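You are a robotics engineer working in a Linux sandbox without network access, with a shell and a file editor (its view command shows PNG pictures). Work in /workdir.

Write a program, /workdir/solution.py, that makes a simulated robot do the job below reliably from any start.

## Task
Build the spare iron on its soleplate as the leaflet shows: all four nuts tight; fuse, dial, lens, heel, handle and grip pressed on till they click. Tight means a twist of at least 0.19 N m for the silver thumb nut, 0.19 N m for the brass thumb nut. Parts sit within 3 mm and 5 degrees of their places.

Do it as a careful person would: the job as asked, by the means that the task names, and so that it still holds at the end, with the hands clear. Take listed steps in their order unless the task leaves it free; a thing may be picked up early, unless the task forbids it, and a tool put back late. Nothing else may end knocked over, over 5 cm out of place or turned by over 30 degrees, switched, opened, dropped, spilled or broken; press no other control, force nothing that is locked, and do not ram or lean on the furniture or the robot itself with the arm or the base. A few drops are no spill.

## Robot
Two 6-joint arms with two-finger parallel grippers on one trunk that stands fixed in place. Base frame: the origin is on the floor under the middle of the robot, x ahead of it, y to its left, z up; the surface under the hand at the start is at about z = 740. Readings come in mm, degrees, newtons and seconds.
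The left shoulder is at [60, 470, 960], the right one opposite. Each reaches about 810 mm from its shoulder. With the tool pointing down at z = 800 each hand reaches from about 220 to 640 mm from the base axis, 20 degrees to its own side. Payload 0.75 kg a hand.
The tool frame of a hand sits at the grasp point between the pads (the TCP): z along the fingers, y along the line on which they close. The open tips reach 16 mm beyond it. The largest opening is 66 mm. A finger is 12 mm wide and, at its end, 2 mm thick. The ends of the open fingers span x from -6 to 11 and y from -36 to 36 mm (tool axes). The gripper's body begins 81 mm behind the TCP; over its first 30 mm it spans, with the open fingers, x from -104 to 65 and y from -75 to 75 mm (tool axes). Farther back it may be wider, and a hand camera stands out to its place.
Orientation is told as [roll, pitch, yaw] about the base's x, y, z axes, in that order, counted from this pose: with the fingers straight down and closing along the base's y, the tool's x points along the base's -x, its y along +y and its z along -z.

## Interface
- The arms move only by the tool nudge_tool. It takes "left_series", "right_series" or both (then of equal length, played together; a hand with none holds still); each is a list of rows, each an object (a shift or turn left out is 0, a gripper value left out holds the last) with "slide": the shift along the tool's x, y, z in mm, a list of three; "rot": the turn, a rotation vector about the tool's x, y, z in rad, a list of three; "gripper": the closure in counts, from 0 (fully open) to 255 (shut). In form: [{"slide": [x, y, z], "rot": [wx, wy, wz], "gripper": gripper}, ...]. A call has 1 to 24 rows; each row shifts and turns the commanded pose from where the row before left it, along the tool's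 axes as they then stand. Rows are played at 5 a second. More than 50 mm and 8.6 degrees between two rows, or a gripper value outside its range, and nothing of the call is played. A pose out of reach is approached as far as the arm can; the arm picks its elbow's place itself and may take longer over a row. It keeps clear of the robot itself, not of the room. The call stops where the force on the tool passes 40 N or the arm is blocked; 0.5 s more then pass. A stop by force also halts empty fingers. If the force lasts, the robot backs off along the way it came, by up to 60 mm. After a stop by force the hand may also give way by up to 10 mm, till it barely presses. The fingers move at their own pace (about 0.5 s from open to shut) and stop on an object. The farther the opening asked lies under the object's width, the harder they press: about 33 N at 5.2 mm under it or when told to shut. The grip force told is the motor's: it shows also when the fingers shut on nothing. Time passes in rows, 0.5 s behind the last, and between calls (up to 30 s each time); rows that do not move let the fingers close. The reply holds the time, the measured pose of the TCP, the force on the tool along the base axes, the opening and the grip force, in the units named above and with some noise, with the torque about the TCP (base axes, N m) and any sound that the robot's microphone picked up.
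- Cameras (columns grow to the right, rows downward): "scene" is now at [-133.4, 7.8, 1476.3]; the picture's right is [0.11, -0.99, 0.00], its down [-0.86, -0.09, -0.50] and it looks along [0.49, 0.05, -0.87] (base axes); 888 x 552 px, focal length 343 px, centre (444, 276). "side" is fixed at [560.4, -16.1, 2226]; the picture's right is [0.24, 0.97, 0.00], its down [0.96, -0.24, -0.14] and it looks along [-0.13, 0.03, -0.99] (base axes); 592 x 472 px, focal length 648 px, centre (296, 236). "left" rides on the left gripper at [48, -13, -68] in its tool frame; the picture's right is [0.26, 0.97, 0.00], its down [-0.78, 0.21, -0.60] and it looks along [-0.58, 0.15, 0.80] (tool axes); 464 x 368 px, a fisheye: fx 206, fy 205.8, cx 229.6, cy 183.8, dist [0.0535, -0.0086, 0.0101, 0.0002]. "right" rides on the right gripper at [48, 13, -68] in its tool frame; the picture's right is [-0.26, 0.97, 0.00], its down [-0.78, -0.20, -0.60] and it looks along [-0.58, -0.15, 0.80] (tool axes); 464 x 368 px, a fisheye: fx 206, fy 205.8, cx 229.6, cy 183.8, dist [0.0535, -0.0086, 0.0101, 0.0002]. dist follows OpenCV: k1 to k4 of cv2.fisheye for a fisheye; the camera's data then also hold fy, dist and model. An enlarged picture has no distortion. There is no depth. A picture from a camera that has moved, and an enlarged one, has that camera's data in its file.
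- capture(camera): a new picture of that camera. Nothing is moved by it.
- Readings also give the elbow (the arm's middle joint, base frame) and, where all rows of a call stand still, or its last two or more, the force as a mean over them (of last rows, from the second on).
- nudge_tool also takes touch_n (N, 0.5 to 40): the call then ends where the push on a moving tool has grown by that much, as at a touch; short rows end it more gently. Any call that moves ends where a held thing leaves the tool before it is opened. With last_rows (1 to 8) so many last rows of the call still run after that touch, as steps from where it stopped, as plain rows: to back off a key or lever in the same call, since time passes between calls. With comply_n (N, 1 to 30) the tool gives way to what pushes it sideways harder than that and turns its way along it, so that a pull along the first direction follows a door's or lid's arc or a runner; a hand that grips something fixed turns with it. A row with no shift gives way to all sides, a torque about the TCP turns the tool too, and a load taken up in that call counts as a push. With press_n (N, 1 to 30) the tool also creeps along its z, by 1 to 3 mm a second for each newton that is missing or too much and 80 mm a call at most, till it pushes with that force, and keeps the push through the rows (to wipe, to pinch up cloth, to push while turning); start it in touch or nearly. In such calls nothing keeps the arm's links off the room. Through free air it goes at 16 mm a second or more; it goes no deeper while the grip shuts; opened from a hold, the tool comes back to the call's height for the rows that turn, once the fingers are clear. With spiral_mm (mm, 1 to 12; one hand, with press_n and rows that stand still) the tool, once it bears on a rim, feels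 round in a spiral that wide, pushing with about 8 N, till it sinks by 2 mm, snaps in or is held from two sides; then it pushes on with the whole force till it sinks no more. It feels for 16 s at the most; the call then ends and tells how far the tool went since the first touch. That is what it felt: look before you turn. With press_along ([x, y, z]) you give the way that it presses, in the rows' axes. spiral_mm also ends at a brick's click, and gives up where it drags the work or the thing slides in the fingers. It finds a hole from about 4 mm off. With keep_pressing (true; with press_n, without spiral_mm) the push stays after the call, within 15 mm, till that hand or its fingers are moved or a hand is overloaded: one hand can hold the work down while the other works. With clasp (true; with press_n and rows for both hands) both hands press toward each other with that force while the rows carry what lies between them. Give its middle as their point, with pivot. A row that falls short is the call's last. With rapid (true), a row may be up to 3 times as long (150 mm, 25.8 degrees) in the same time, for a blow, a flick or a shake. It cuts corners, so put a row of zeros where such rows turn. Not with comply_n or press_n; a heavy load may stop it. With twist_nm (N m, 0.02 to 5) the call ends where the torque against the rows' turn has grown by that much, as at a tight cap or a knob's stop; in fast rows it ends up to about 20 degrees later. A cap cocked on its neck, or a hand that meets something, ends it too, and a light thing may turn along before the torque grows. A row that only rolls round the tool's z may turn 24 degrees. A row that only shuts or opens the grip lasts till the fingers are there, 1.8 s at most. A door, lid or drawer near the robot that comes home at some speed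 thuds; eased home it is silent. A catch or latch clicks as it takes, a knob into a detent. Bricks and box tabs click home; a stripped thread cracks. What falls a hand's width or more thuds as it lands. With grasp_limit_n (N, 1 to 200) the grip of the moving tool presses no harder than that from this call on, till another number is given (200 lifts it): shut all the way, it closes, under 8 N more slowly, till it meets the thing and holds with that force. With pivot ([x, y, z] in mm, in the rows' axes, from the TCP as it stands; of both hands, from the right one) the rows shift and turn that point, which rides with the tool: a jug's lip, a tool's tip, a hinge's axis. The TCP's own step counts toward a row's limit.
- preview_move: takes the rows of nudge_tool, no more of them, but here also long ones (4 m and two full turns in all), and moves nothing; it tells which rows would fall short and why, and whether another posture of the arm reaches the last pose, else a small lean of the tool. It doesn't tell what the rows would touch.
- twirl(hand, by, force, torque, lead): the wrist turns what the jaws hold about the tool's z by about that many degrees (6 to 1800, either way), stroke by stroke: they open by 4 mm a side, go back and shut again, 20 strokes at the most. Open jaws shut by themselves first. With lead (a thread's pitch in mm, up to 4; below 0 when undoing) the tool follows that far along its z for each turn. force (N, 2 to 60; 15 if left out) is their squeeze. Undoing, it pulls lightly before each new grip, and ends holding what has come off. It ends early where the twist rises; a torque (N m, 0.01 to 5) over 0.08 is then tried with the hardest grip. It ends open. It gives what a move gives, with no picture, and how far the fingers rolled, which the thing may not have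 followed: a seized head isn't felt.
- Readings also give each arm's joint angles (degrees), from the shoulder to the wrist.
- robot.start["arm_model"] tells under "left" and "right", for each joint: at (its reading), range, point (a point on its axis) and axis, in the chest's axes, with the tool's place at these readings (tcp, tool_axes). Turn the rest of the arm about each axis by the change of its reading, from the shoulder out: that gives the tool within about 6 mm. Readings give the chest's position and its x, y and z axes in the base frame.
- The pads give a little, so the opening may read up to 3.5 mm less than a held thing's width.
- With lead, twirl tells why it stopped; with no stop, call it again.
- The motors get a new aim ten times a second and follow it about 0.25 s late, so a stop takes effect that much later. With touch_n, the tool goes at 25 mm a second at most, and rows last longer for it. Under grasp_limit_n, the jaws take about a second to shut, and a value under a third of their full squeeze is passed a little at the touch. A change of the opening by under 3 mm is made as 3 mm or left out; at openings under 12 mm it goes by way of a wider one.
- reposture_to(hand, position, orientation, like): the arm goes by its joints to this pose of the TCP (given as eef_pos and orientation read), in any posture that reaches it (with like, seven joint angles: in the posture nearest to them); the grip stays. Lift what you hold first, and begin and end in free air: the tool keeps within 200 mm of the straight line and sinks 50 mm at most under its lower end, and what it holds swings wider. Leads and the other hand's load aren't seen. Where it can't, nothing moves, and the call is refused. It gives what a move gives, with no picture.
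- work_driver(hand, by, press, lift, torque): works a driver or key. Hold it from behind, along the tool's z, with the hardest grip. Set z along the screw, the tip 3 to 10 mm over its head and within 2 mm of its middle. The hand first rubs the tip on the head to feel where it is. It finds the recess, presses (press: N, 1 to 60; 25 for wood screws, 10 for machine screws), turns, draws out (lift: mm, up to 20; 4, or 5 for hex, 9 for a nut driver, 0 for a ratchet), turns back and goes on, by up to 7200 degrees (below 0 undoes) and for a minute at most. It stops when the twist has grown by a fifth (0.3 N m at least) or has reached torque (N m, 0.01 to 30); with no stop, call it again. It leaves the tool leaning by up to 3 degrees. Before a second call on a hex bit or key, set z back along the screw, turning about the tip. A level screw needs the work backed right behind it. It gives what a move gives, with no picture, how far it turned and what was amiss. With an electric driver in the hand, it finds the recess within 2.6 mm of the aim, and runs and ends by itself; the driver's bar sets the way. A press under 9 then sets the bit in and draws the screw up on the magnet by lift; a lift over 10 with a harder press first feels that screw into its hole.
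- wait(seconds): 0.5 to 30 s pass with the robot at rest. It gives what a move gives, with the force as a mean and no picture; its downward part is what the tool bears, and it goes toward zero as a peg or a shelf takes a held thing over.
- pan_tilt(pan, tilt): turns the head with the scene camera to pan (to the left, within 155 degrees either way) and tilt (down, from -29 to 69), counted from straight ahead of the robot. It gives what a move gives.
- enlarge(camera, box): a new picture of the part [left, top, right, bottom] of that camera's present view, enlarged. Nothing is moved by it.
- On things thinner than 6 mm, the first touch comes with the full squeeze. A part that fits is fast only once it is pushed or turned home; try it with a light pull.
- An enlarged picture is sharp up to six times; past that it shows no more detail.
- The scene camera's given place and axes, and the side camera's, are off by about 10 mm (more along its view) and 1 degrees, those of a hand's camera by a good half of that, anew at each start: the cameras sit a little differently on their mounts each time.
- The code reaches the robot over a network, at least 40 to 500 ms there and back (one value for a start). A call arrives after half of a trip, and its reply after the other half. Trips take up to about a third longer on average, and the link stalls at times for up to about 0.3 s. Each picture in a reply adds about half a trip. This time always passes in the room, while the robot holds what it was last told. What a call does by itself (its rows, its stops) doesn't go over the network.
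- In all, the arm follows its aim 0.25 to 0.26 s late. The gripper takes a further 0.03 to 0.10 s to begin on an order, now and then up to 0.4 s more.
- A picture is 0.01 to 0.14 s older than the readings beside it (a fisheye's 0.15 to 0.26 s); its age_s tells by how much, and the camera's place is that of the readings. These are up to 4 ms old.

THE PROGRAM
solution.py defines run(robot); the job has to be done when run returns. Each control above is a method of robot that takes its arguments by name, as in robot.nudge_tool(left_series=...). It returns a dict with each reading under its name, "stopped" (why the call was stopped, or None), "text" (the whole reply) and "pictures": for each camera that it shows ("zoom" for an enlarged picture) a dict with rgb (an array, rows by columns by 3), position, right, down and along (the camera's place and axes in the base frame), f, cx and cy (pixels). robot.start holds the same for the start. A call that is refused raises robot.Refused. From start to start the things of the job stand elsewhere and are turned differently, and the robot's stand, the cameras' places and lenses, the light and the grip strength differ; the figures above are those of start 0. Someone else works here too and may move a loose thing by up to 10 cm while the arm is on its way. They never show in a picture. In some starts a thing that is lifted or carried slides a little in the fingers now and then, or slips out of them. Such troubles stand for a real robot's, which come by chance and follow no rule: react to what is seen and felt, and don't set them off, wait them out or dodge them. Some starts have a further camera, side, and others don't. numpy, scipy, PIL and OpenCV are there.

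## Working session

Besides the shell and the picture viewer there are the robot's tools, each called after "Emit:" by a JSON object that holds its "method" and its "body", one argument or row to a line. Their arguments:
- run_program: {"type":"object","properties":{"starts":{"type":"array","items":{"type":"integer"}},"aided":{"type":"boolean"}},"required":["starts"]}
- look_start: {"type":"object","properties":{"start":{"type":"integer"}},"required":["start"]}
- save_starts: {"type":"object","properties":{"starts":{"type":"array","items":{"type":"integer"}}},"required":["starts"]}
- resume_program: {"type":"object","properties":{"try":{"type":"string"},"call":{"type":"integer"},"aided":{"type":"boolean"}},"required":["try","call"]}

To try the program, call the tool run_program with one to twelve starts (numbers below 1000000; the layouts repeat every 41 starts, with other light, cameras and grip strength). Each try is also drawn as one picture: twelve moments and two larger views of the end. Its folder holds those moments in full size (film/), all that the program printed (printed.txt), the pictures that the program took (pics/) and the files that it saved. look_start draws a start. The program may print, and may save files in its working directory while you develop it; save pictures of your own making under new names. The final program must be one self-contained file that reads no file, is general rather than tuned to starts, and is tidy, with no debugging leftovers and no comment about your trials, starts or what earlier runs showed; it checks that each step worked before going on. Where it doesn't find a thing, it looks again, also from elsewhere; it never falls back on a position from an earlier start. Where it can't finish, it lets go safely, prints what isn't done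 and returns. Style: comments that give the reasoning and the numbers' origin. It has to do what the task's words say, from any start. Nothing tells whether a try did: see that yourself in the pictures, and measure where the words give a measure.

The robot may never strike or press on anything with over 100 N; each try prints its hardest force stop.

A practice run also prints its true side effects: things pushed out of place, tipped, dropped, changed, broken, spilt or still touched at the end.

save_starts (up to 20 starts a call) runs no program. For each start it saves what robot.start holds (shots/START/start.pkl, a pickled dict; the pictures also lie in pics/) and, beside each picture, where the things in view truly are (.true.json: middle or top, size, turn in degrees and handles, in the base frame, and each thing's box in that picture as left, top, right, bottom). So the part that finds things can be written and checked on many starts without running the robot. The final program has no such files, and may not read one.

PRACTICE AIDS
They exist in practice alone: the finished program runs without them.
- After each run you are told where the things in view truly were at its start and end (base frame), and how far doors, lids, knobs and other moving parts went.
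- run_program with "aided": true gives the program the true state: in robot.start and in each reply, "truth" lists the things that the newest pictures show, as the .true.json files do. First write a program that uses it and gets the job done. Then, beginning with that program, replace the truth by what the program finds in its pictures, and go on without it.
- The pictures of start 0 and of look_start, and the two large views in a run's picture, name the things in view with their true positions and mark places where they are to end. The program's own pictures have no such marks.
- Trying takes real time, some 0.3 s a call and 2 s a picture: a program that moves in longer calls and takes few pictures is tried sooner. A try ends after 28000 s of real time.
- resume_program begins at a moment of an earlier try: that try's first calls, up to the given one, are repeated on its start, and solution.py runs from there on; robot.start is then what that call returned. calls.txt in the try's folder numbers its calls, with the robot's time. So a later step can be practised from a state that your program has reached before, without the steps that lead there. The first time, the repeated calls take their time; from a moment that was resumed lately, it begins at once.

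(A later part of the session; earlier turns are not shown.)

View /workdir/pics/n16.png

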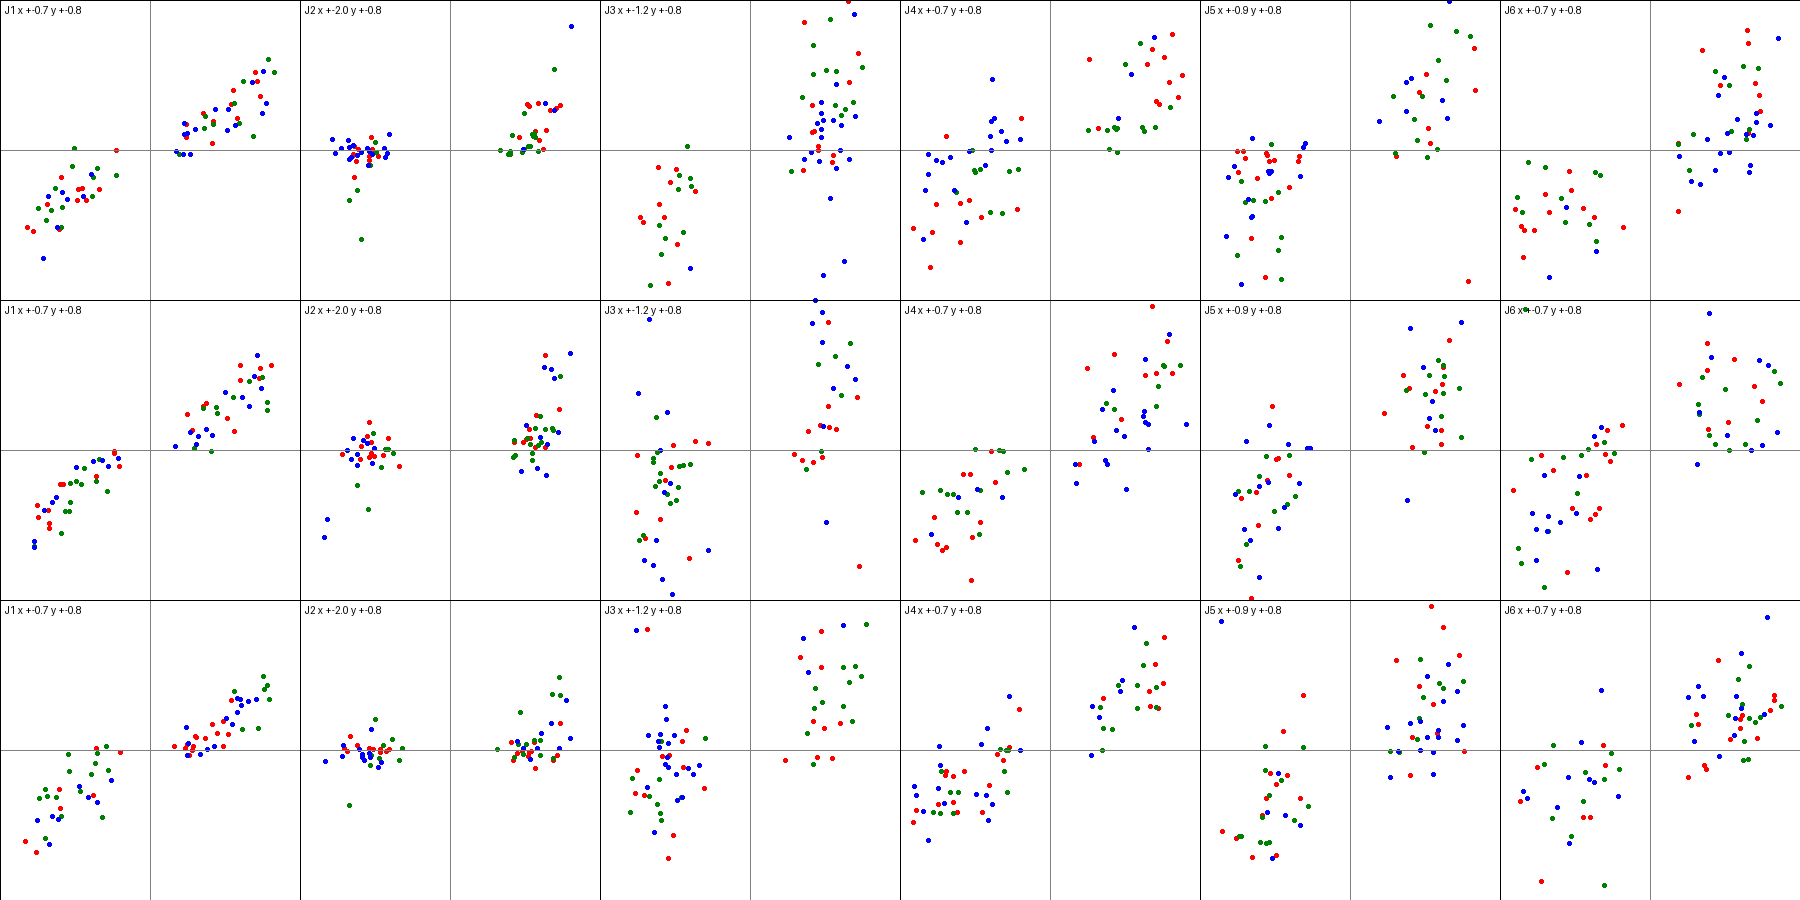

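```bash
cd /workdir; wc -l src/* dev/*; cat src/10_geom.py
```

```text
     213 src/10_geom.py
      60 src/20_models.py
      58 src/25_parts.py
     315 src/30_vision.py
     359 src/40_arm.py
      98 src/50_room.py
      18 dev/a1.py
       9 dev/a10.py
      13 dev/a11.py
      27 dev/a12.py
      16 dev/a13.py
      10 dev/a14.py
       8 dev/a15.py
       5 dev/a2.py
      26 dev/a3.py
      33 dev/a4.py
      17 dev/a5.py
      25 dev/a6.py
      10 dev/a7.py
      22 dev/a8.py
      36 dev/a9.py
      38 dev/b1.py
      28 dev/b2.py
      19 dev/b3.py
      90 dev/b4.py
      19 dev/b5.py
      36 dev/base0.py
      42 dev/benchP.pkl
       1 dev/cam005.pkl
      23 dev/common.py
      65 dev/dv.py
      29 dev/e1.py
      24 dev/e2.py
      43 dev/e3.py
      34 dev/e4.py
      70 dev/e5.py
      25 dev/e6.py
      15 dev/fingerP.pkl
  121892 dev/hand006.pkl
      22 dev/kin0.py
      39 dev/mf.py
      45 dev/parts.pkl
      19 dev/rough.py
  123996 total
"""Builds the spare iron on its soleplate, step by step as the leaflet shows.

Lengths are in mm, angles in radians unless a name or comment says degrees. A pose is a 4 x 4 matrix.
"""
import itertools
import math

import cv2
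import numpy as np
from scipy.spatial.transform import Rotation

cv2.setNumThreads(1)
rad = math.radians
UP = np.array([0.0, 0.0, 1.0])


# ---------------------------------------------------------------------------------------------------------------------
# Poses and meshes
# ---------------------------------------------------------------------------------------------------------------------

def unit(v):
    v = np.asarray(v, float)
    return v / np.maximum(np.linalg.norm(v, axis=-1, keepdims=True), 1e-12)


def pose(rotation=None, at=(0, 0, 0)):
    T = np.eye(4)
    if rotation is not None:
        T[:3, :3] = rotation
    T[:3, 3] = at
    return T


def shift(x, y=None, z=None):
    return pose(at=x if y is None else (x, y, z))


def rotation_of(vector):
    return cv2.Rodrigues(np.asarray(vector, float))[0]


def vector_of(rotation):
    return Rotation.from_matrix(rotation[:3, :3]).as_rotvec()


def turn(vector, about=(0, 0, 0)):
    """The turn by a rotation vector about a point."""
    R = rotation_of(vector)
    return pose(R, about - R @ about)


def rot_x(a):
    return turn((a, 0, 0))


def rot_y(a):
    return turn((0, a, 0))


def rot_z(a):
    return turn((0, 0, a))


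def inv(T):
    return pose(T[:3, :3].T, -T[:3, :3].T @ T[:3, 3])


def apply(T, points):
    return np.asarray(points, float) @ T[:3, :3].T + T[:3, 3]


def six(T):
    """A small pose as its shift and rotation vector."""
    return np.concatenate([T[:3, 3], vector_of(T)])


def from_six(x):
    return pose(rotation_of(x[3:]), x[:3])


def lever(offset):
    """Carries a small (shift, turn) from one point of a rigid body to another, offset from it."""
    A = np.eye(6)
    A[:3, 3:] = np.cross(np.eye(3), offset).T
    return A


def angle_between(a, b):
    return math.acos(float(np.clip(unit(a) @ unit(b), -1, 1)))


def wrap(a):
    return (a + math.pi) % (2 * math.pi) - math.pi


def blend(A, B, t):
    """The pose a fraction t of the way from A to B."""
    return pose(A[:3, :3] @ rotation_of(t * vector_of(A[:3, :3].T @ B[:3, :3])), A[:3, 3] + t * (B[:3, 3] - A[:3, 3]))


class Shape:
    """A mesh. Each edge knows the normals of its two faces, so that outlines and creases can be told in any view."""

    def __init__(self, triangles, ends, normals, sharp, paints=None):
        self.triangles, self.ends, self.normals, self.sharp = triangles, ends, normals, sharp
        self.paints = np.zeros((len(ends), 5)) if paints is None else paints
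        self.points = np.unique(ends.reshape(-1, 3).round(3), axis=0)
        self.middle = (self.points.min(0) + self.points.max(0)) / 2
        self.radius = np.linalg.norm(self.points - self.middle, axis=1).max()
        self.clouds = {}

    def __add__(self, other):
        return Shape(*(np.concatenate([getattr(self, k), getattr(other, k)])
                       for k in ("triangles", "ends", "normals", "sharp", "paints")))

    def moved(self, T):
        return Shape(apply(T, self.triangles), apply(T, self.ends), self.normals @ T[:3, :3].T, self.sharp, self.paints)

    def cloud(self, spacing):
        """Points all over the surface, about that far apart."""
        if spacing not in self.clouds:
            points = [self.points]
            for a, b, c in self.triangles:
                n, m = (math.ceil(length / spacing * 1.5) + 1 for length in (
                    max(np.linalg.norm(b - a), np.linalg.norm(c - a)), np.linalg.norm(c - b)))
                points.append((a + np.linspace(0, 1, n)[:, None, None] * (np.linspace(b, c, m) - a)).reshape(-1, 3))
            points = np.vstack(points)
            cells = np.rint(points / spacing).astype(np.int64) @ [1 << 40, 1 << 20, 1]
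            self.clouds[spacing] = points[np.unique(cells, return_index=True)[1]].astype(np.float32)
        return self.clouds[spacing]

    def painted(self, paint):
        return Shape(self.triangles, self.ends, self.normals, self.sharp, np.tile(paint, (len(self.ends), 1)))


def loft(*rings, tube=False, crease=35):
    """A solid skinned over rings of points (anticlockwise, from the bottom up). A tube's last ring joins its first."""
    rings = np.array(rings, float)
    count, n = rings.shape[:2]
    points = rings.reshape(-1, 3)
    faces = [[k * n + i, k * n + (i + 1) % n, (k + 1) % count * n + (i + 1) % n, (k + 1) % count * n + i]
             for k in range(count if tube else count - 1) for i in range(n)]
    if not tube:
        faces += [list(range(n))[::-1], list(range((count - 1) * n, count * n))]
    triangles, sides = [], {}
    for face in faces:
        fan = np.array([[face[0], b, c] for b, c in zip(face[1:], face[2:])])
        corners = points[fan]
        normal = unit(np.cross(corners[:, 1] - corners[:, 0], corners[:, 2] - corners[:, 0]).sum(0))
        triangles.append(corners)
        for a, b in zip(face, face[1:] + face[:1]):
            sides.setdefault((min(a, b), max(a, b)), []).append(normal)
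    normals = np.array(list(sides.values()))
    sharp = (normals[:, 0] * normals[:, 1]).sum(1) < math.cos(rad(crease))
    return Shape(np.concatenate(triangles), points[np.array(list(sides))], normals, sharp)


def ring(outline, z):
    outline = np.asarray(outline, float)
    return np.column_stack([outline, np.broadcast_to(z, len(outline))])


def circle(r, x=0.0, y=0.0, n=24):
    a = np.arange(n) * 2 * math.pi / n
    r = r * (1 + 3.3 / n ** 2)  # puts the polygon's mean radius, not its corners, on the circle
    return np.column_stack([x + r * np.cos(a), y + r * np.sin(a)])


def rectangle(x0, x1, y0, y1):
    return np.array([[x0, y0], [x1, y0], [x1, y1], [x0, y1]], float)


def mirrored(half):
    """A whole outline from its (x, half width) pairs."""
    return np.vstack([np.multiply(half, (1, -1)), np.array(half, float)[::-1]])


def hull(rear, tip, half_widths, n=15):
    """The iron's boat-shaped outline, through half widths at even steps from its rear to its tip."""
    t = np.linspace(0, 1, n)
    x = rear + (tip - rear) * t
    w = np.polyval(np.polyfit(np.linspace(0, 1, len(half_widths)), half_widths, len(half_widths) - 1), t)
    return mirrored(np.column_stack([x, w]))


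def prism(outline, z0, z1):
    return loft(ring(outline, z0), ring(outline, z1))


def box(x0, x1, y0, y1, z0, z1):
    return prism(rectangle(x0, x1, y0, y1), z0, z1)


def lathe(profile, x=0.0, y=0.0, n=24, **kind):
    """A solid of revolution from (radius, height) pairs."""
    return loft(*(ring(circle(r, x, y, n), z) for r, z in profile), **kind)


def peg(r, z0, z1, x=0.0, y=0.0, chamfer=0.9):
    return lathe([(r, z0), (r, z1 - 1.8 * chamfer), (r - chamfer, z1)], x, y, 10)


def mark(outline, z, facing=1):
    """A line drawn on a level face, such as the rim of a hole."""
    points = ring(outline, z)
    ends = np.stack([points, np.roll(points, -1, 0)], 1)
    return Shape(np.zeros((0, 3, 3)), ends, np.broadcast_to(UP * facing, ends.shape), np.ones(len(ends), bool))


def rims(r, z, *places, facing=1):
    """The rims of round holes or spots at (x, y) places."""
    first, *others = (mark(circle(r, x, y, 16 if r > 1.5 else 8), z, facing) for x, y in places)
    return sum(others, first)
```

```bash
cd /workdir; cat src/20_models.py src/25_parts.py
```

```text
# ---------------------------------------------------------------------------------------------------------------------
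# The bench, the parts and the hand. Sizes were measured by fitting these shapes to enlarged pictures.
# ---------------------------------------------------------------------------------------------------------------------

# A paint is its chroma (see chroma()), how far that may stray, and its darkest and brightest grey level.
BLACK = (0.0, 0.0, 0.15, 0, 75)
STEEL = (0.0, 0.0, 0.07, 25, 255)
WOOD = (0.17, -0.28, 0.07, 35, 255)
SLATE = (-0.085, 0.115, 0.05, 20, 170)
GRAPHITE = (-0.03, 0.06, 0.07, 0, 130)
CHARCOAL = (0.0, 0.06, 0.12, 0, 100)
WHITE = (0.03, -0.05, 0.12, 35, 255)
SILVER = (0.02, -0.03, 0.11, 30, 255)
CREAM = (0.05, -0.17, 0.1, 35, 255)
BROWN = (0.6, -0.45, 0.13, 20, 255)
BRASS = (0.36, -0.85, 0.2, 25, 255)
ORANGE = (0.97, -0.7, 0.25, 25, 255)
RED = (1.8, 0.0, 0.35, 15, 255)
BLUE = (-0.45, 1.15, 0.3, 10, 255)
TEAL = (-1.2, 0.0, 0.35, 10, 255)

# The bench's axes: the origin lies on the table under the jig's middle, x points to the iron's nose, z up.
TABLE_Z = 740.0
BOARD_TOP, SOLE_TOP = 8.0, 25.8
STUDS = (-50.0, 30.0)
STUD_TOP = 84.2
STUD = [(3.9, SOLE_TOP), (3.9, 48.8), (2.85, 50.3), (2.85, 82.7), (1.75, STUD_TOP)]
PIN = [(2.35, SOLE_TOP), (2.35, 33.2), (1.35, 35.2)]
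# The boards' and the jig's edges are rounded, and seem to lie 0.4 mm inside them.
BOARDS = [(-455.4, -156.1, -184.9, 144.8), (154.3, 453.6, -184.9, 144.8)]
JIG = (prism(rectangle(-128.5, 126.8, -79.55, 79.55), 0.7, 13.5).painted(SLATE)
       + prism(hull(-112.9, 120.8, (59.3, 64.3, 59.15, 39.55, 1.3)), 13.5, 19.1).painted(GRAPHITE))
SOLE = (prism(hull(-99.9, 98.1, (47.3, 51.25, 47.25, 31.7, 1.3)), 19.1, 19.8)
        + prism(hull(-94.3, 88.5, (41.8, 45.55, 41.85, 27.75, 0.7)), 19.8, SOLE_TOP)
        + lathe(STUD, STUDS[0], 0, 12) + lathe(STUD, STUDS[1], 0, 12)
        + lathe(PIN, -82, -18, 8) + lathe(PIN, -82, 18, 8)).painted(STEEL)
BENCH = JIG + SOLE + (prism(rectangle(*BOARDS[0]), 0.7, 7.65) + prism(rectangle(*BOARDS[1]), 0.7, 7.65)).painted(WOOD)

TIP = np.array([3.5, 0.0, 16.0])  # the middle of the fingertips' edges, in the tool's axes
OPEN = 66.0


def finger(way):
    """The finger on one side of the shut hand: a tapered blade, the roll on the camera's side and the slide's block."""
    def span(inner, outer):
        return sorted((way * inner, way * outer))

    blade = loft(*(ring(rectangle(-1.7 - 0.355 * back, 8.4 + 0.19 * back, *span(0.1 * back, thick)), TIP[2] - back)
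                   for back, thick in ((71.7, 25), (51, 22.7), (26, 12), (0, 1.1))), crease=60)
    roll = prism(circle(9.6, 16.8, 50.1, 16), *span(6.3, 25)).moved(rot_x(rad(-90)))
    return (blade + roll + prism(rectangle(-18.7, 18.7, *span(6.8, 25)), -76, -55.7)).painted(BLACK)


FINGERS = finger(1), finger(-1)


def fingers(width):
    return FINGERS[0].moved(shift(0, width / 2, 0)) + FINGERS[1].moved(shift(0, -width / 2, 0))


def boat(rear, tip, half_width):
    return hull(rear, tip, np.array([0.922, 1, 0.921, 0.615, 0.02]) * half_width)


def plate(thickness):
    holes = (STUDS[0], 0), (STUDS[1], 0)
    return (prism(hull(-67, 69.8, (27.9, 28.3, 27.2, 20.3, 1.2)), 0, thickness)
            + rims(4.6, thickness, *holes) + rims(4.6, 0, *holes, facing=-1))


def bored(radius, height, bore):
    return lathe([(radius, 0), (radius, height)]) + rims(bore, height, (0, 0)) + rims(bore, 0, (0, 0), facing=-1)


def bar(inset=0.0):
    """The outline that the handle and the grip share."""
    nose = [(49.3 - inset - (16.2 - inset) * (1 - math.sin(a)), (16.2 - inset) * math.cos(a))
            for a in np.radians([0, 23, 46, 69, 88])]
    return mirrored([(-103.1 + inset, 11 - inset), (-101.1 + inset, 15 - inset), (-96.1 + inset, 17 - inset),
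                     (-60, 17.35 - inset), (-23, 15.35 - inset), (10, 16.3 - inset), *nose])


POCKET = rectangle(-26.5, 6.5, -19.3, 19.3), rectangle(-23.5, 3.5, -16.6, 16.6)
RIDGE = hull(-99.7, 82.9, (25, 26, 25.8, 24.1, 17.2, 0.5))
LEG = [(18.7, 0), (18.2, 13), (16.2, 20), (14.5, 28), (15.5, 42.6)]
SHAPES = {
    "element": plate(4).painted(BROWN),
    "insulator": plate(4).painted(WHITE),
    "pressure plate": (plate(8) + loft(ring(POCKET[0], 8), ring(POCKET[0], 13.6), ring(POCKET[1], 13.6),
                                       ring(POCKET[1], 8), tube=True)).painted(CHARCOAL),
    "silver nut": bored(12.35, 11, 4.3).painted(SILVER),
    "terminal block": ((box(-9, 9, -24, 24, 0, 14) + rims(3, 14, (0, -18), (0, 18))
                        + rims(3, 0, (0, -18), (0, 18), facing=-1)).painted(WHITE)
                       + (peg(2, 14, 19.7, 0, -6, 0.8) + peg(2, 14, 19.7, 0, 6, 0.8)
                          + rims(2.8, 9.4, (-7, -9), (-7, 0), (-7, 9)).moved(rot_y(rad(90)))).painted(BRASS)),
    "thermostat": (box(-12.8, 12.8, -15.9, 15.9, 0, 15.8).painted(BLUE) + prism(circle(5.4, n=12), 15.8, 18).painted(SILVER)
                   + peg(3, 18, 41).painted(BRASS)),
    "spacer": bored(8, 17, 3.5).painted(WHITE),
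    "fuse": (box(-6.85, 6.85, -11.85, 11.85, 0.1, 13.9) + rims(2.5, 0, (0, -6), (0, 6), facing=-1)).painted(RED),
    "skirt": loft(ring(boat(-101.5, 100, 52.2), 0), ring(boat(-101.1, 100.3, 51.7), 12.5), ring(boat(-99.7, 95.9, 50.45), 25),
                  ring(boat(-95.7, 89.1, 46.45), 25), ring(boat(-95.4, 89.8, 46.6), 0), tube=True).painted(TEAL),
    "hood": (loft(ring(boat(-100.7, 95.7, 50), 0), ring(boat(-100, 90.4, 45.2), 8), ring(boat(-99.8, 87, 37), 12.4),
                  ring(boat(-99.6, 82.8, 26), 13.2), crease=50) + prism(RIDGE, 13.2, 29)
             + rims(3.55, 29, (STUDS[0], 0), (STUDS[1], 0)) + rims(4.65, 29, (-10, 0))
             + peg(4, 29, 38, -85.1) + peg(2.5, 29, 35.5, 62.3)).painted(CREAM),
    "brass nut": bored(12.35, 11, 3.3).painted(BRASS),
    "heel": (prism(mirrored([(-47.5, 45.1), (-35.2, 46.7), (15.5, 27.3), (43.3, 20.8), (49.6, 14.7)]), 20, 26.6)
             .moved(rot_y(rad(-90))) + box(-20, 11, -18, 18, 0, 9) + rims(4.5, 9, (0, 0))
             + rims(4.5, 0, (0, 0), facing=-1)).painted(TEAL),
    "lens": (lathe([(7, 0), (7, 8), (5.6, 11.9), (3.2, 13)], n=20, crease=50) + rims(3, 0, (0, 0), facing=-1)).painted(ORANGE),
    "dial": (lathe([(19.7, 0), (19.7, 12)], n=32) + rims(2, 12, (10.8, 0)) + rims(3.4, 0, (0, 0), facing=-1)
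             + rims(1.1, 12, (0, -10.8), (-9.4, 0), (-12.2, 0), (-2.9, 10.8), (0, 10.8), (2.9, 10.8))).painted(CREAM),
    "handle": (prism(bar(), 42.6, 50.2) + lathe(LEG, STUDS[0], 0, 16, crease=50) + lathe(LEG, STUDS[1], 0, 16, crease=50)
               + peg(2.9, 50.2, 55.4, -66.1) + peg(2.9, 50.2, 55.4, 18.9)).painted(CREAM),
    "grip": loft(ring(bar(-0.15), 0), ring(bar(0.1), 5.2), ring(bar(3.9), 10), ring(bar(10), 12), crease=55).painted(TEAL),
}
```

```bash
cd /workdir; cat src/30_vision.py
```

```text
# ---------------------------------------------------------------------------------------------------------------------
# Fitting models to pictures
# ---------------------------------------------------------------------------------------------------------------------

def chroma(colours):
    """Red less green and blue less green as shares of the brightness. Shade changes them little."""
    return 3 * (colours[..., ::2] - colours[..., 1:2]) / (colours.sum(-1, keepdims=True) + 12)


def white_balance(rgb):
    """Gains that make the table, the wall and the leaflet grey: they fill most of any wide picture."""
    colours = rgb[::3, ::3, :3].reshape(-1, 3).astype(np.float32)
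    colours = colours[(colours.min(1) > 70) & (colours.max(1) < 245)]
    tints, cast = chroma(colours), np.zeros(2)
    for width in (0.15, 0.08, 0.04, 0.03):
        weights = np.exp(-((tints - cast) ** 2).sum(1) / (2 * width ** 2)) + 1e-12
        cast = weights @ tints / weights.sum()
    return np.array([1 / (1 + cast[0]), 1, 1 / (1 + cast[1])], np.float32)


def likeness(colours, paint):
    """From 0 to 1, how well colours suit a paint. Shade deepens a tint by up to 60 %, a sheen pales it by a third."""
    tint, own = chroma(colours), paint[..., :2]
    depth = np.clip((tint * own).sum(-1) / ((own * own).sum(-1) + 1e-9), 0.67, 1.6)
    level = colours.max(-1)
    off = ((tint - depth[..., None] * own) ** 2).sum(-1) / (paint[..., 2] + 2 / (level + 5)) ** 2
    off = off + (np.maximum(paint[..., 3] - level, 0) / 12) ** 2 + (np.maximum(level - paint[..., 4], 0) / 20) ** 2
    return 1 / (1 + (off / 2) ** 2)


class View:
    """A picture with its camera. The pose T (camera to world) starts as given and is corrected by what is seen."""

    def __init__(self, picture, gains=None):
        self.rgb = np.ascontiguousarray(picture["rgb"][..., :3])
        u, _, vt = np.linalg.svd(np.column_stack([picture["right"], picture["down"], picture["along"]]))
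        self.T = pose(u @ vt, picture["position"])
        self.f = np.array([picture["f"], picture.get("fy", picture["f"])], float)
        self.centre = np.array([picture["cx"], picture["cy"]], float) - 0.5  # to the middles of pixels
        self.dist = picture["dist"] if picture.get("model") == "fisheye" else None
        self.size = np.array(self.rgb.shape[1::-1])
        self.gains = white_balance(self.rgb) if gains is None else gains
        self.smooth = cv2.GaussianBlur(self.rgb * self.gains, (0, 0), 0.8)
        self.maps = {}

    def pixels(self, P):
        """Pixels of points given in the camera's axes."""
        if self.dist is None:
            return P[..., :2] / np.maximum(P[..., 2:], 1e-3) * self.f + self.centre
        r = np.maximum(np.hypot(P[..., 0], P[..., 1]), 1e-9)
        a = np.arctan2(r, P[..., 2])
        k, s = self.dist, a * a
        bent = a * (1 + s * (k[0] + s * (k[1] + s * (k[2] + s * k[3]))))
        return P[..., :2] * (bent / r)[..., None] * self.f + self.centre

    def project(self, points):
        return self.pixels(apply(inv(self.T), points))

    def rays(self, pixels):
        """World directions through pixels."""
        p = (np.asarray(pixels, float) - self.centre) / self.f
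        if self.dist is None:
            return unit(np.concatenate([p, np.ones_like(p[..., :1])], -1)) @ self.T[:3, :3].T
        r = np.maximum(np.linalg.norm(p, axis=-1, keepdims=True), 1e-9)
        a, k = r, self.dist
        for _ in range(8):
            s = a * a
            a = r / (1 + s * (k[0] + s * (k[1] + s * (k[2] + s * k[3]))))
        return np.concatenate([p / r * np.sin(a), np.cos(a)], -1) @ self.T[:3, :3].T

    def on_level(self, pixels, z):
        """Where the rays through pixels meet the level z."""
        d = self.rays(pixels)
        return self.T[:3, 3] + d * ((z - self.T[2, 3]) / np.minimum(d[..., 2:], -1e-3))

    def inside(self, pixels, margin=3):
        ok = ((pixels > margin) & (pixels < self.size - 1 - margin)).all(-1)
        if self.dist is not None:  # the fisheye's picture ends in a circle
            ok &= np.linalg.norm(pixels - self.centre, axis=-1) < 232 - margin
        return ok

    def colours(self, pixels):
        p = np.asarray(pixels, np.float32)
        found = cv2.remap(self.smooth, p.reshape(len(p), -1, 2), None, cv2.INTER_LINEAR, borderMode=cv2.BORDER_REPLICATE)
        return found.reshape(*p.shape[:-1], 3)

    def edge_map(self, blur):
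        """Thin edges as (cos, sin) of twice their direction, blurred. A model's outline that lies along an edge
        scores about 1 on it, and clutter scores 0 on average."""
        if blur not in self.maps:
            gx, gy = (cv2.Sobel(self.smooth, cv2.CV_32F, dx, 1 - dx, scale=0.125) for dx in (1, 0))
            c, s = (gx * gx - gy * gy).mean(2), 2 * (gx * gy).mean(2)
            power = np.hypot(c, s) + 1e-6
            a = 0.5 * np.arctan2(s, c)
            y, x = np.indices(power.shape, np.float32)
            crest = np.ones(power.shape, bool)
            for way in (1, -1):
                crest &= power >= cv2.remap(power, x + way * np.cos(a), y + way * np.sin(a), cv2.INTER_LINEAR)
            strength = crest * edge_worth(np.sqrt(power), self.smooth.mean(2)) / power
            self.maps[blur] = cv2.GaussianBlur(np.dstack([c * strength, s * strength]), (0, 0), blur) * (2.5 * blur)
        return self.maps[blur]


def edge_worth(slope, brightness):
    """0 for a slope within the grain (about 1 grey level a pixel), toward 1 for a clear edge."""
    excess = np.maximum(slope - 0.7, 0)
    return excess / (excess + 0.6 + 0.008 * brightness)


def hidden(P, triangles, slack):
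    """Which of the points lie more than slack behind one of the triangles, all in the camera's axes."""
    a, b, c = triangles.transpose(1, 0, 2)
    normal = np.cross(b - a, c - a)
    level = (normal * a).sum(1)
    front = level < 0
    a, b, c, normal, level = a[front], b[front], c[front], normal[front], level[front]
    distance = np.linalg.norm(P, axis=1)
    d = (P / distance[:, None]).astype(np.float32)
    within = d @ np.cross(a, b).T.astype(np.float32) <= 0
    within &= d @ np.cross(b, c).T.astype(np.float32) <= 0
    within &= d @ np.cross(c, a).T.astype(np.float32) <= 0
    i, j = np.nonzero(within)
    depth = level[j] / np.minimum((d[i] * normal[j]).sum(1), -1e-9)
    out = np.zeros(len(P), bool)
    out[i[depth < distance[i] - slack]] = True
    return out


def screened(view, P, screens):
    """Which of the points (camera's axes) are hidden by one of the screens, which are (shape, pose) pairs."""
    out = np.zeros(len(P), bool)
    d, to_camera = unit(P), inv(view.T)
    for screen, S in screens:
        D = to_camera @ S
        middle = apply(D, screen.middle)
        near = ~out & (np.linalg.norm(middle - d * np.maximum(d @ middle, 0)[:, None], axis=1) < screen.radius)
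        if near.any():
            out[near] = hidden(P[near], apply(D, screen.triangles), 0.7)
    return out


class Edges:
    """Points spread over the edges that a view should show of a shape at pose T.

    X holds them in the shape's axes and p in pixels. The normals lie in the picture and point out of an outline.
    """

    def __init__(self, view, shape, T, screens=(), count=300):
        self.view = view
        C = inv(view.T) @ T
        toward = unit(inv(C)[:3, 3] - shape.ends.mean(1))
        facing = np.einsum("ijk,ik->ij", shape.normals, toward)
        outline = facing[:, 0] * facing[:, 1] < 0
        chosen = np.nonzero(outline | shape.sharp & (facing.max(1) > 0))[0]
        ends = shape.ends[chosen]
        # Long edges are cut up, so that the spacing is even in the picture.
        pieces = np.ceil(np.linalg.norm(ends[:, 1] - ends[:, 0], axis=1) / 8 + 1e-6).astype(int)
        edge = np.repeat(np.arange(len(ends)), pieces)
        step = (ends[edge, 1] - ends[edge, 0]) / pieces[edge, None]
        first = ends[edge, 0] + step * (np.arange(len(edge)) - np.repeat(np.cumsum(pieces) - pieces, pieces))[:, None]
        A, B = apply(C, first), apply(C, first + step)
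        a, b = view.pixels(A), view.pixels(B)
        length = np.linalg.norm(b - a, axis=1) * (view.inside(a) | view.inside(b)) * (np.minimum(A[:, 2], B[:, 2]) > 5)
        length = np.minimum(length, view.size.max())
        total = np.cumsum(length)
        n = int(min(count, length.sum() / 2))
        along = (np.arange(n) + 0.5) * length.sum() / max(n, 1)
        k = np.searchsorted(total, along)
        X = first[k] + step[k] * (1 - (total[k] - along) / length[k])[:, None]
        P = apply(C, X)
        keep = view.inside(view.pixels(P))
        keep[keep] = ~screened(view, P[keep], [(shape, T), *screens])
        k, self.X = k[keep], X[keep]
        edge = chosen[edge[k]]
        self.outline, self.paints = outline[edge], shape.paints[edge]
        self.p = view.pixels(P[keep])
        tangents = unit(step[k])
        tangents[(np.cross(toward[edge], tangents) * shape.normals[edge].sum(1)).sum(1) < 0] *= -1
        t = unit(view.pixels(apply(C, self.X + 0.05 * tangents)) - self.p)
        self.normals = np.column_stack([t[:, 1], -t[:, 0]])

    def __len__(self):
        return len(self.X)

    def scan(self, reach):
        """Finds the picture's edges within reach pixels along each normal, and rates them."""
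        s = np.arange(-reach - 3, reach + 4, dtype=np.float32)
        lines = self.p[:, None, :] + s[None, :, None] * self.normals[:, None, :]
        side = 1.5 * np.column_stack([-self.normals[:, 1], self.normals[:, 0]])[:, None, :]
        left, mid, right = (self.view.colours(lines + k * side) for k in (-1, 0, 1))
        profile = (left + mid + right) / 3
        slope = np.sqrt((((profile[:, 3:-1] - profile[:, 1:-3]) / 2) ** 2).mean(2))
        crossing = np.sqrt((((right - left)[:, 3:-3] / 3) ** 2).mean(2))  # an edge that runs another way
        before, here, after = slope[:, :-2], slope[:, 1:-1], slope[:, 2:]
        crest = (here >= before) & (here > after) & (crossing < 0.6 * here + 0.3)
        self.offsets = s[3:-3] + 0.5 * (after - before) / np.maximum(2 * here - before - after, 1e-6) * crest
        # The camera's sharpening draws a faint second edge beside a strong one.
        strongest = cv2.dilate(np.ascontiguousarray(here, np.float32), np.ones((1, 7), np.uint8))
        worth = edge_worth(here, profile[:, 3:-3].mean(2)) * np.minimum(2 * here / (strongest + 1e-6), 1) ** 2
        # An outline has the shape's paint on its inner side, a crease on either.
        like = likeness(profile, self.paints[:, None, :].astype(np.float32))
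        inner, outer = np.maximum(like[:, :-6], like[:, 1:-5]), np.maximum(like[:, 6:], like[:, 5:-1])
        suits = np.where(self.outline[:, None], inner, np.maximum(inner, outer))
        self.worth = crest * worth * (0.1 + 0.9 * suits)
        return self

    def match(self, T, width):
        """With the shape moved to T, each point's offset to its likeliest edge, and the weight of that match."""
        moved = ((self.view.project(apply(T, self.X)) - self.p) * self.normals).sum(1)
        gaps = self.offsets - moved[:, None]
        weights = self.worth / (1 + (gaps / width) ** 2) ** 2
        rows, best = np.arange(len(self)), weights.argmax(1)
        return gaps[rows, best], weights[rows, best]

    def slopes(self, T, about, normals=None):
        """Pixels moved along the normals per mm of shift and per radian of turn about a point (world axes)."""
        W = apply(T, self.X)
        p = self.view.project(W + 0.01 * np.vstack([np.zeros(3), np.eye(3)])[:, None, :])
        g = ((p[1:] - p[0]) * (self.normals if normals is None else normals)).sum(2).T / 0.01
        return np.hstack([g, np.cross(W - about, g)])

    def best_shifts(self, reach, blur=1.5, stride=1, keep=1):
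        """The shifts in the picture, up to reach pixels, that lay the points best on edges, as (score, shift)."""
        edges = self.view.edge_map(blur)[::stride, ::stride]
        r, n = int(reach / stride) + 1, self.normals
        twice = np.column_stack([n[:, 0] ** 2 - n[:, 1] ** 2, 2 * n[:, 0] * n[:, 1]]).astype(np.float32)
        size = np.array(edges.shape[1::-1])
        cells = np.clip(np.round(self.p / stride).astype(int), 0, size - 1)
        low, high = cells.min(0), cells.max(0) + 1
        stencil = np.zeros((*(high - low)[::-1], 2), np.float32)
        np.add.at(stencil, (cells[:, 1] - low[1], cells[:, 0] - low[0]), twice)
        a, b = np.maximum(low - r, 0), np.minimum(high + r, size)
        area = cv2.copyMakeBorder(np.ascontiguousarray(edges[a[1]:b[1], a[0]:b[0]]), a[1] - low[1] + r,
                                  high[1] + r - b[1], a[0] - low[0] + r, high[0] + r - b[0], cv2.BORDER_CONSTANT)
        score = cv2.matchTemplate(area, stencil, cv2.TM_CCORR) / len(self)
        found = []
        for _ in range(keep):
            y, x = np.unravel_index(score.argmax(), score.shape)
            found.append((float(score[y, x]), np.array([x - r, y - r], float) * stride))
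            cv2.circle(score, (int(x), int(y)), int(3 * blur / stride) + 2, -1.0, -1)
        return found


def nudged(T, step, about):
    return shift(step[:3]) @ turn(step[3:], about) @ T


def doubt(shifts, turns, axes=None):
    """The covariance of a pose from its spreads (mm, degrees) along and about the given axes, else the world's."""
    spreads = np.concatenate([np.broadcast_to(shifts, 3), np.radians(np.broadcast_to(turns, 3))])
    A = np.kron(np.eye(2), np.eye(3) if axes is None else axes[:3, :3]) * spreads
    return A @ A.T


class Fit:
    """A fitted pose T, with the share of the model's edges that the picture bears out, the number of points looked at,
    the step from the prior pose and the information that the picture gave (shift of the shape's middle, turn)."""

    def __init__(self, T, support=0.0, count=0, step=np.zeros(6), information=np.zeros((6, 6)), surprise=0.0):
        self.T, self.support, self.count = T, support, count
        self.step, self.information, self.surprise = step, information, surprise
        # Each point that is borne out speaks for the pose, each one that is not against it.
        self.merit = (support - 0.2) * min(count, 400) ** 0.5 - 0.04 * surprise


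def fit(views, shape, T, covariance, screens=(), reaches=(8, 4, 3), count=300, prior=None):
    """Moves a shape till its edges lie on those of the pictures. The covariance (about the shape's middle) says how
    far it is likely to be from the prior pose, which is the first guess unless given."""
    prior = T if prior is None else prior
    stiffness = np.linalg.inv(covariance)

    def off_prior():
        return np.concatenate([apply(T, shape.middle) - apply(prior, shape.middle), vector_of(T @ inv(prior))])

    for reach in reaches:
        looks = [edges.scan(reach) for edges in (Edges(view, shape, T, screens, count) for view in views) if len(edges)]
        if not looks:
            return Fit(T)
        slopes = [edges.slopes(T, apply(T, shape.middle)) for edges in looks]
        for width in np.geomspace(reach * 0.8, max(reach * 0.3, 1.0), 4):
            H, b = np.zeros((6, 6)), np.zeros(6)
            for edges, J in zip(looks, slopes):
                gap, weight = edges.match(T, width)
                weight = weight * 0.25 / max(width / 2, 1) ** 2  # neighbours share their errors: four count as one
                H += J.T @ (J * weight[:, None])
                b += J.T @ (gap * weight)
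            T = nudged(T, np.linalg.solve(H + stiffness, b - stiffness @ off_prior()), apply(T, shape.middle))
    weights = np.concatenate([edges.match(T, 2.5)[1] for edges in looks])
    step = off_prior()
    return Fit(T, float(weights.mean()), len(weights), step, H, float(step @ stiffness @ step))


def locate(views, shape, T, covariance, screens=(), tries=6, enough=0.55, count=300):
    """Like fit, for a pose too uncertain to be fitted at once: the outline is first slid over the first picture, from
    the prior pose and then from poses drawn from its covariance, till one fit is good enough."""
    view, middle, draws = views[0], apply(T, shape.middle), np.random.default_rng(0)
    best = fit(views, shape, T, covariance, screens, count=count)
    for attempt in range(tries):
        if best.support >= enough and best.surprise < 20:
            break
        guess = nudged(T, draws.multivariate_normal(np.zeros(6), covariance), middle) if attempt else T
        edges = Edges(view, shape, guess, screens, count)
        if len(edges) < 12:
            continue
        about = apply(guess, shape.middle)
        J = np.array([edges.slopes(guess, about, axis).mean(0) for axis in np.eye(2)])
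        spread = J @ covariance @ J.T
        reach = min(3.5 * math.sqrt(np.trace(spread)) + 3, 160)
        for _, slid in edges.best_shifts(reach, *((3.0, 2) if reach > 30 else (1.5, 1)), keep=2):
            start = nudged(guess, covariance @ J.T @ np.linalg.solve(spread + 0.01 * np.eye(2), slid), about)
            found = fit(views, shape, start, covariance, screens, (12, 7, 4, 3), count, prior=T)
            best = max(best, found, key=lambda candidate: candidate.merit)
    return best
```

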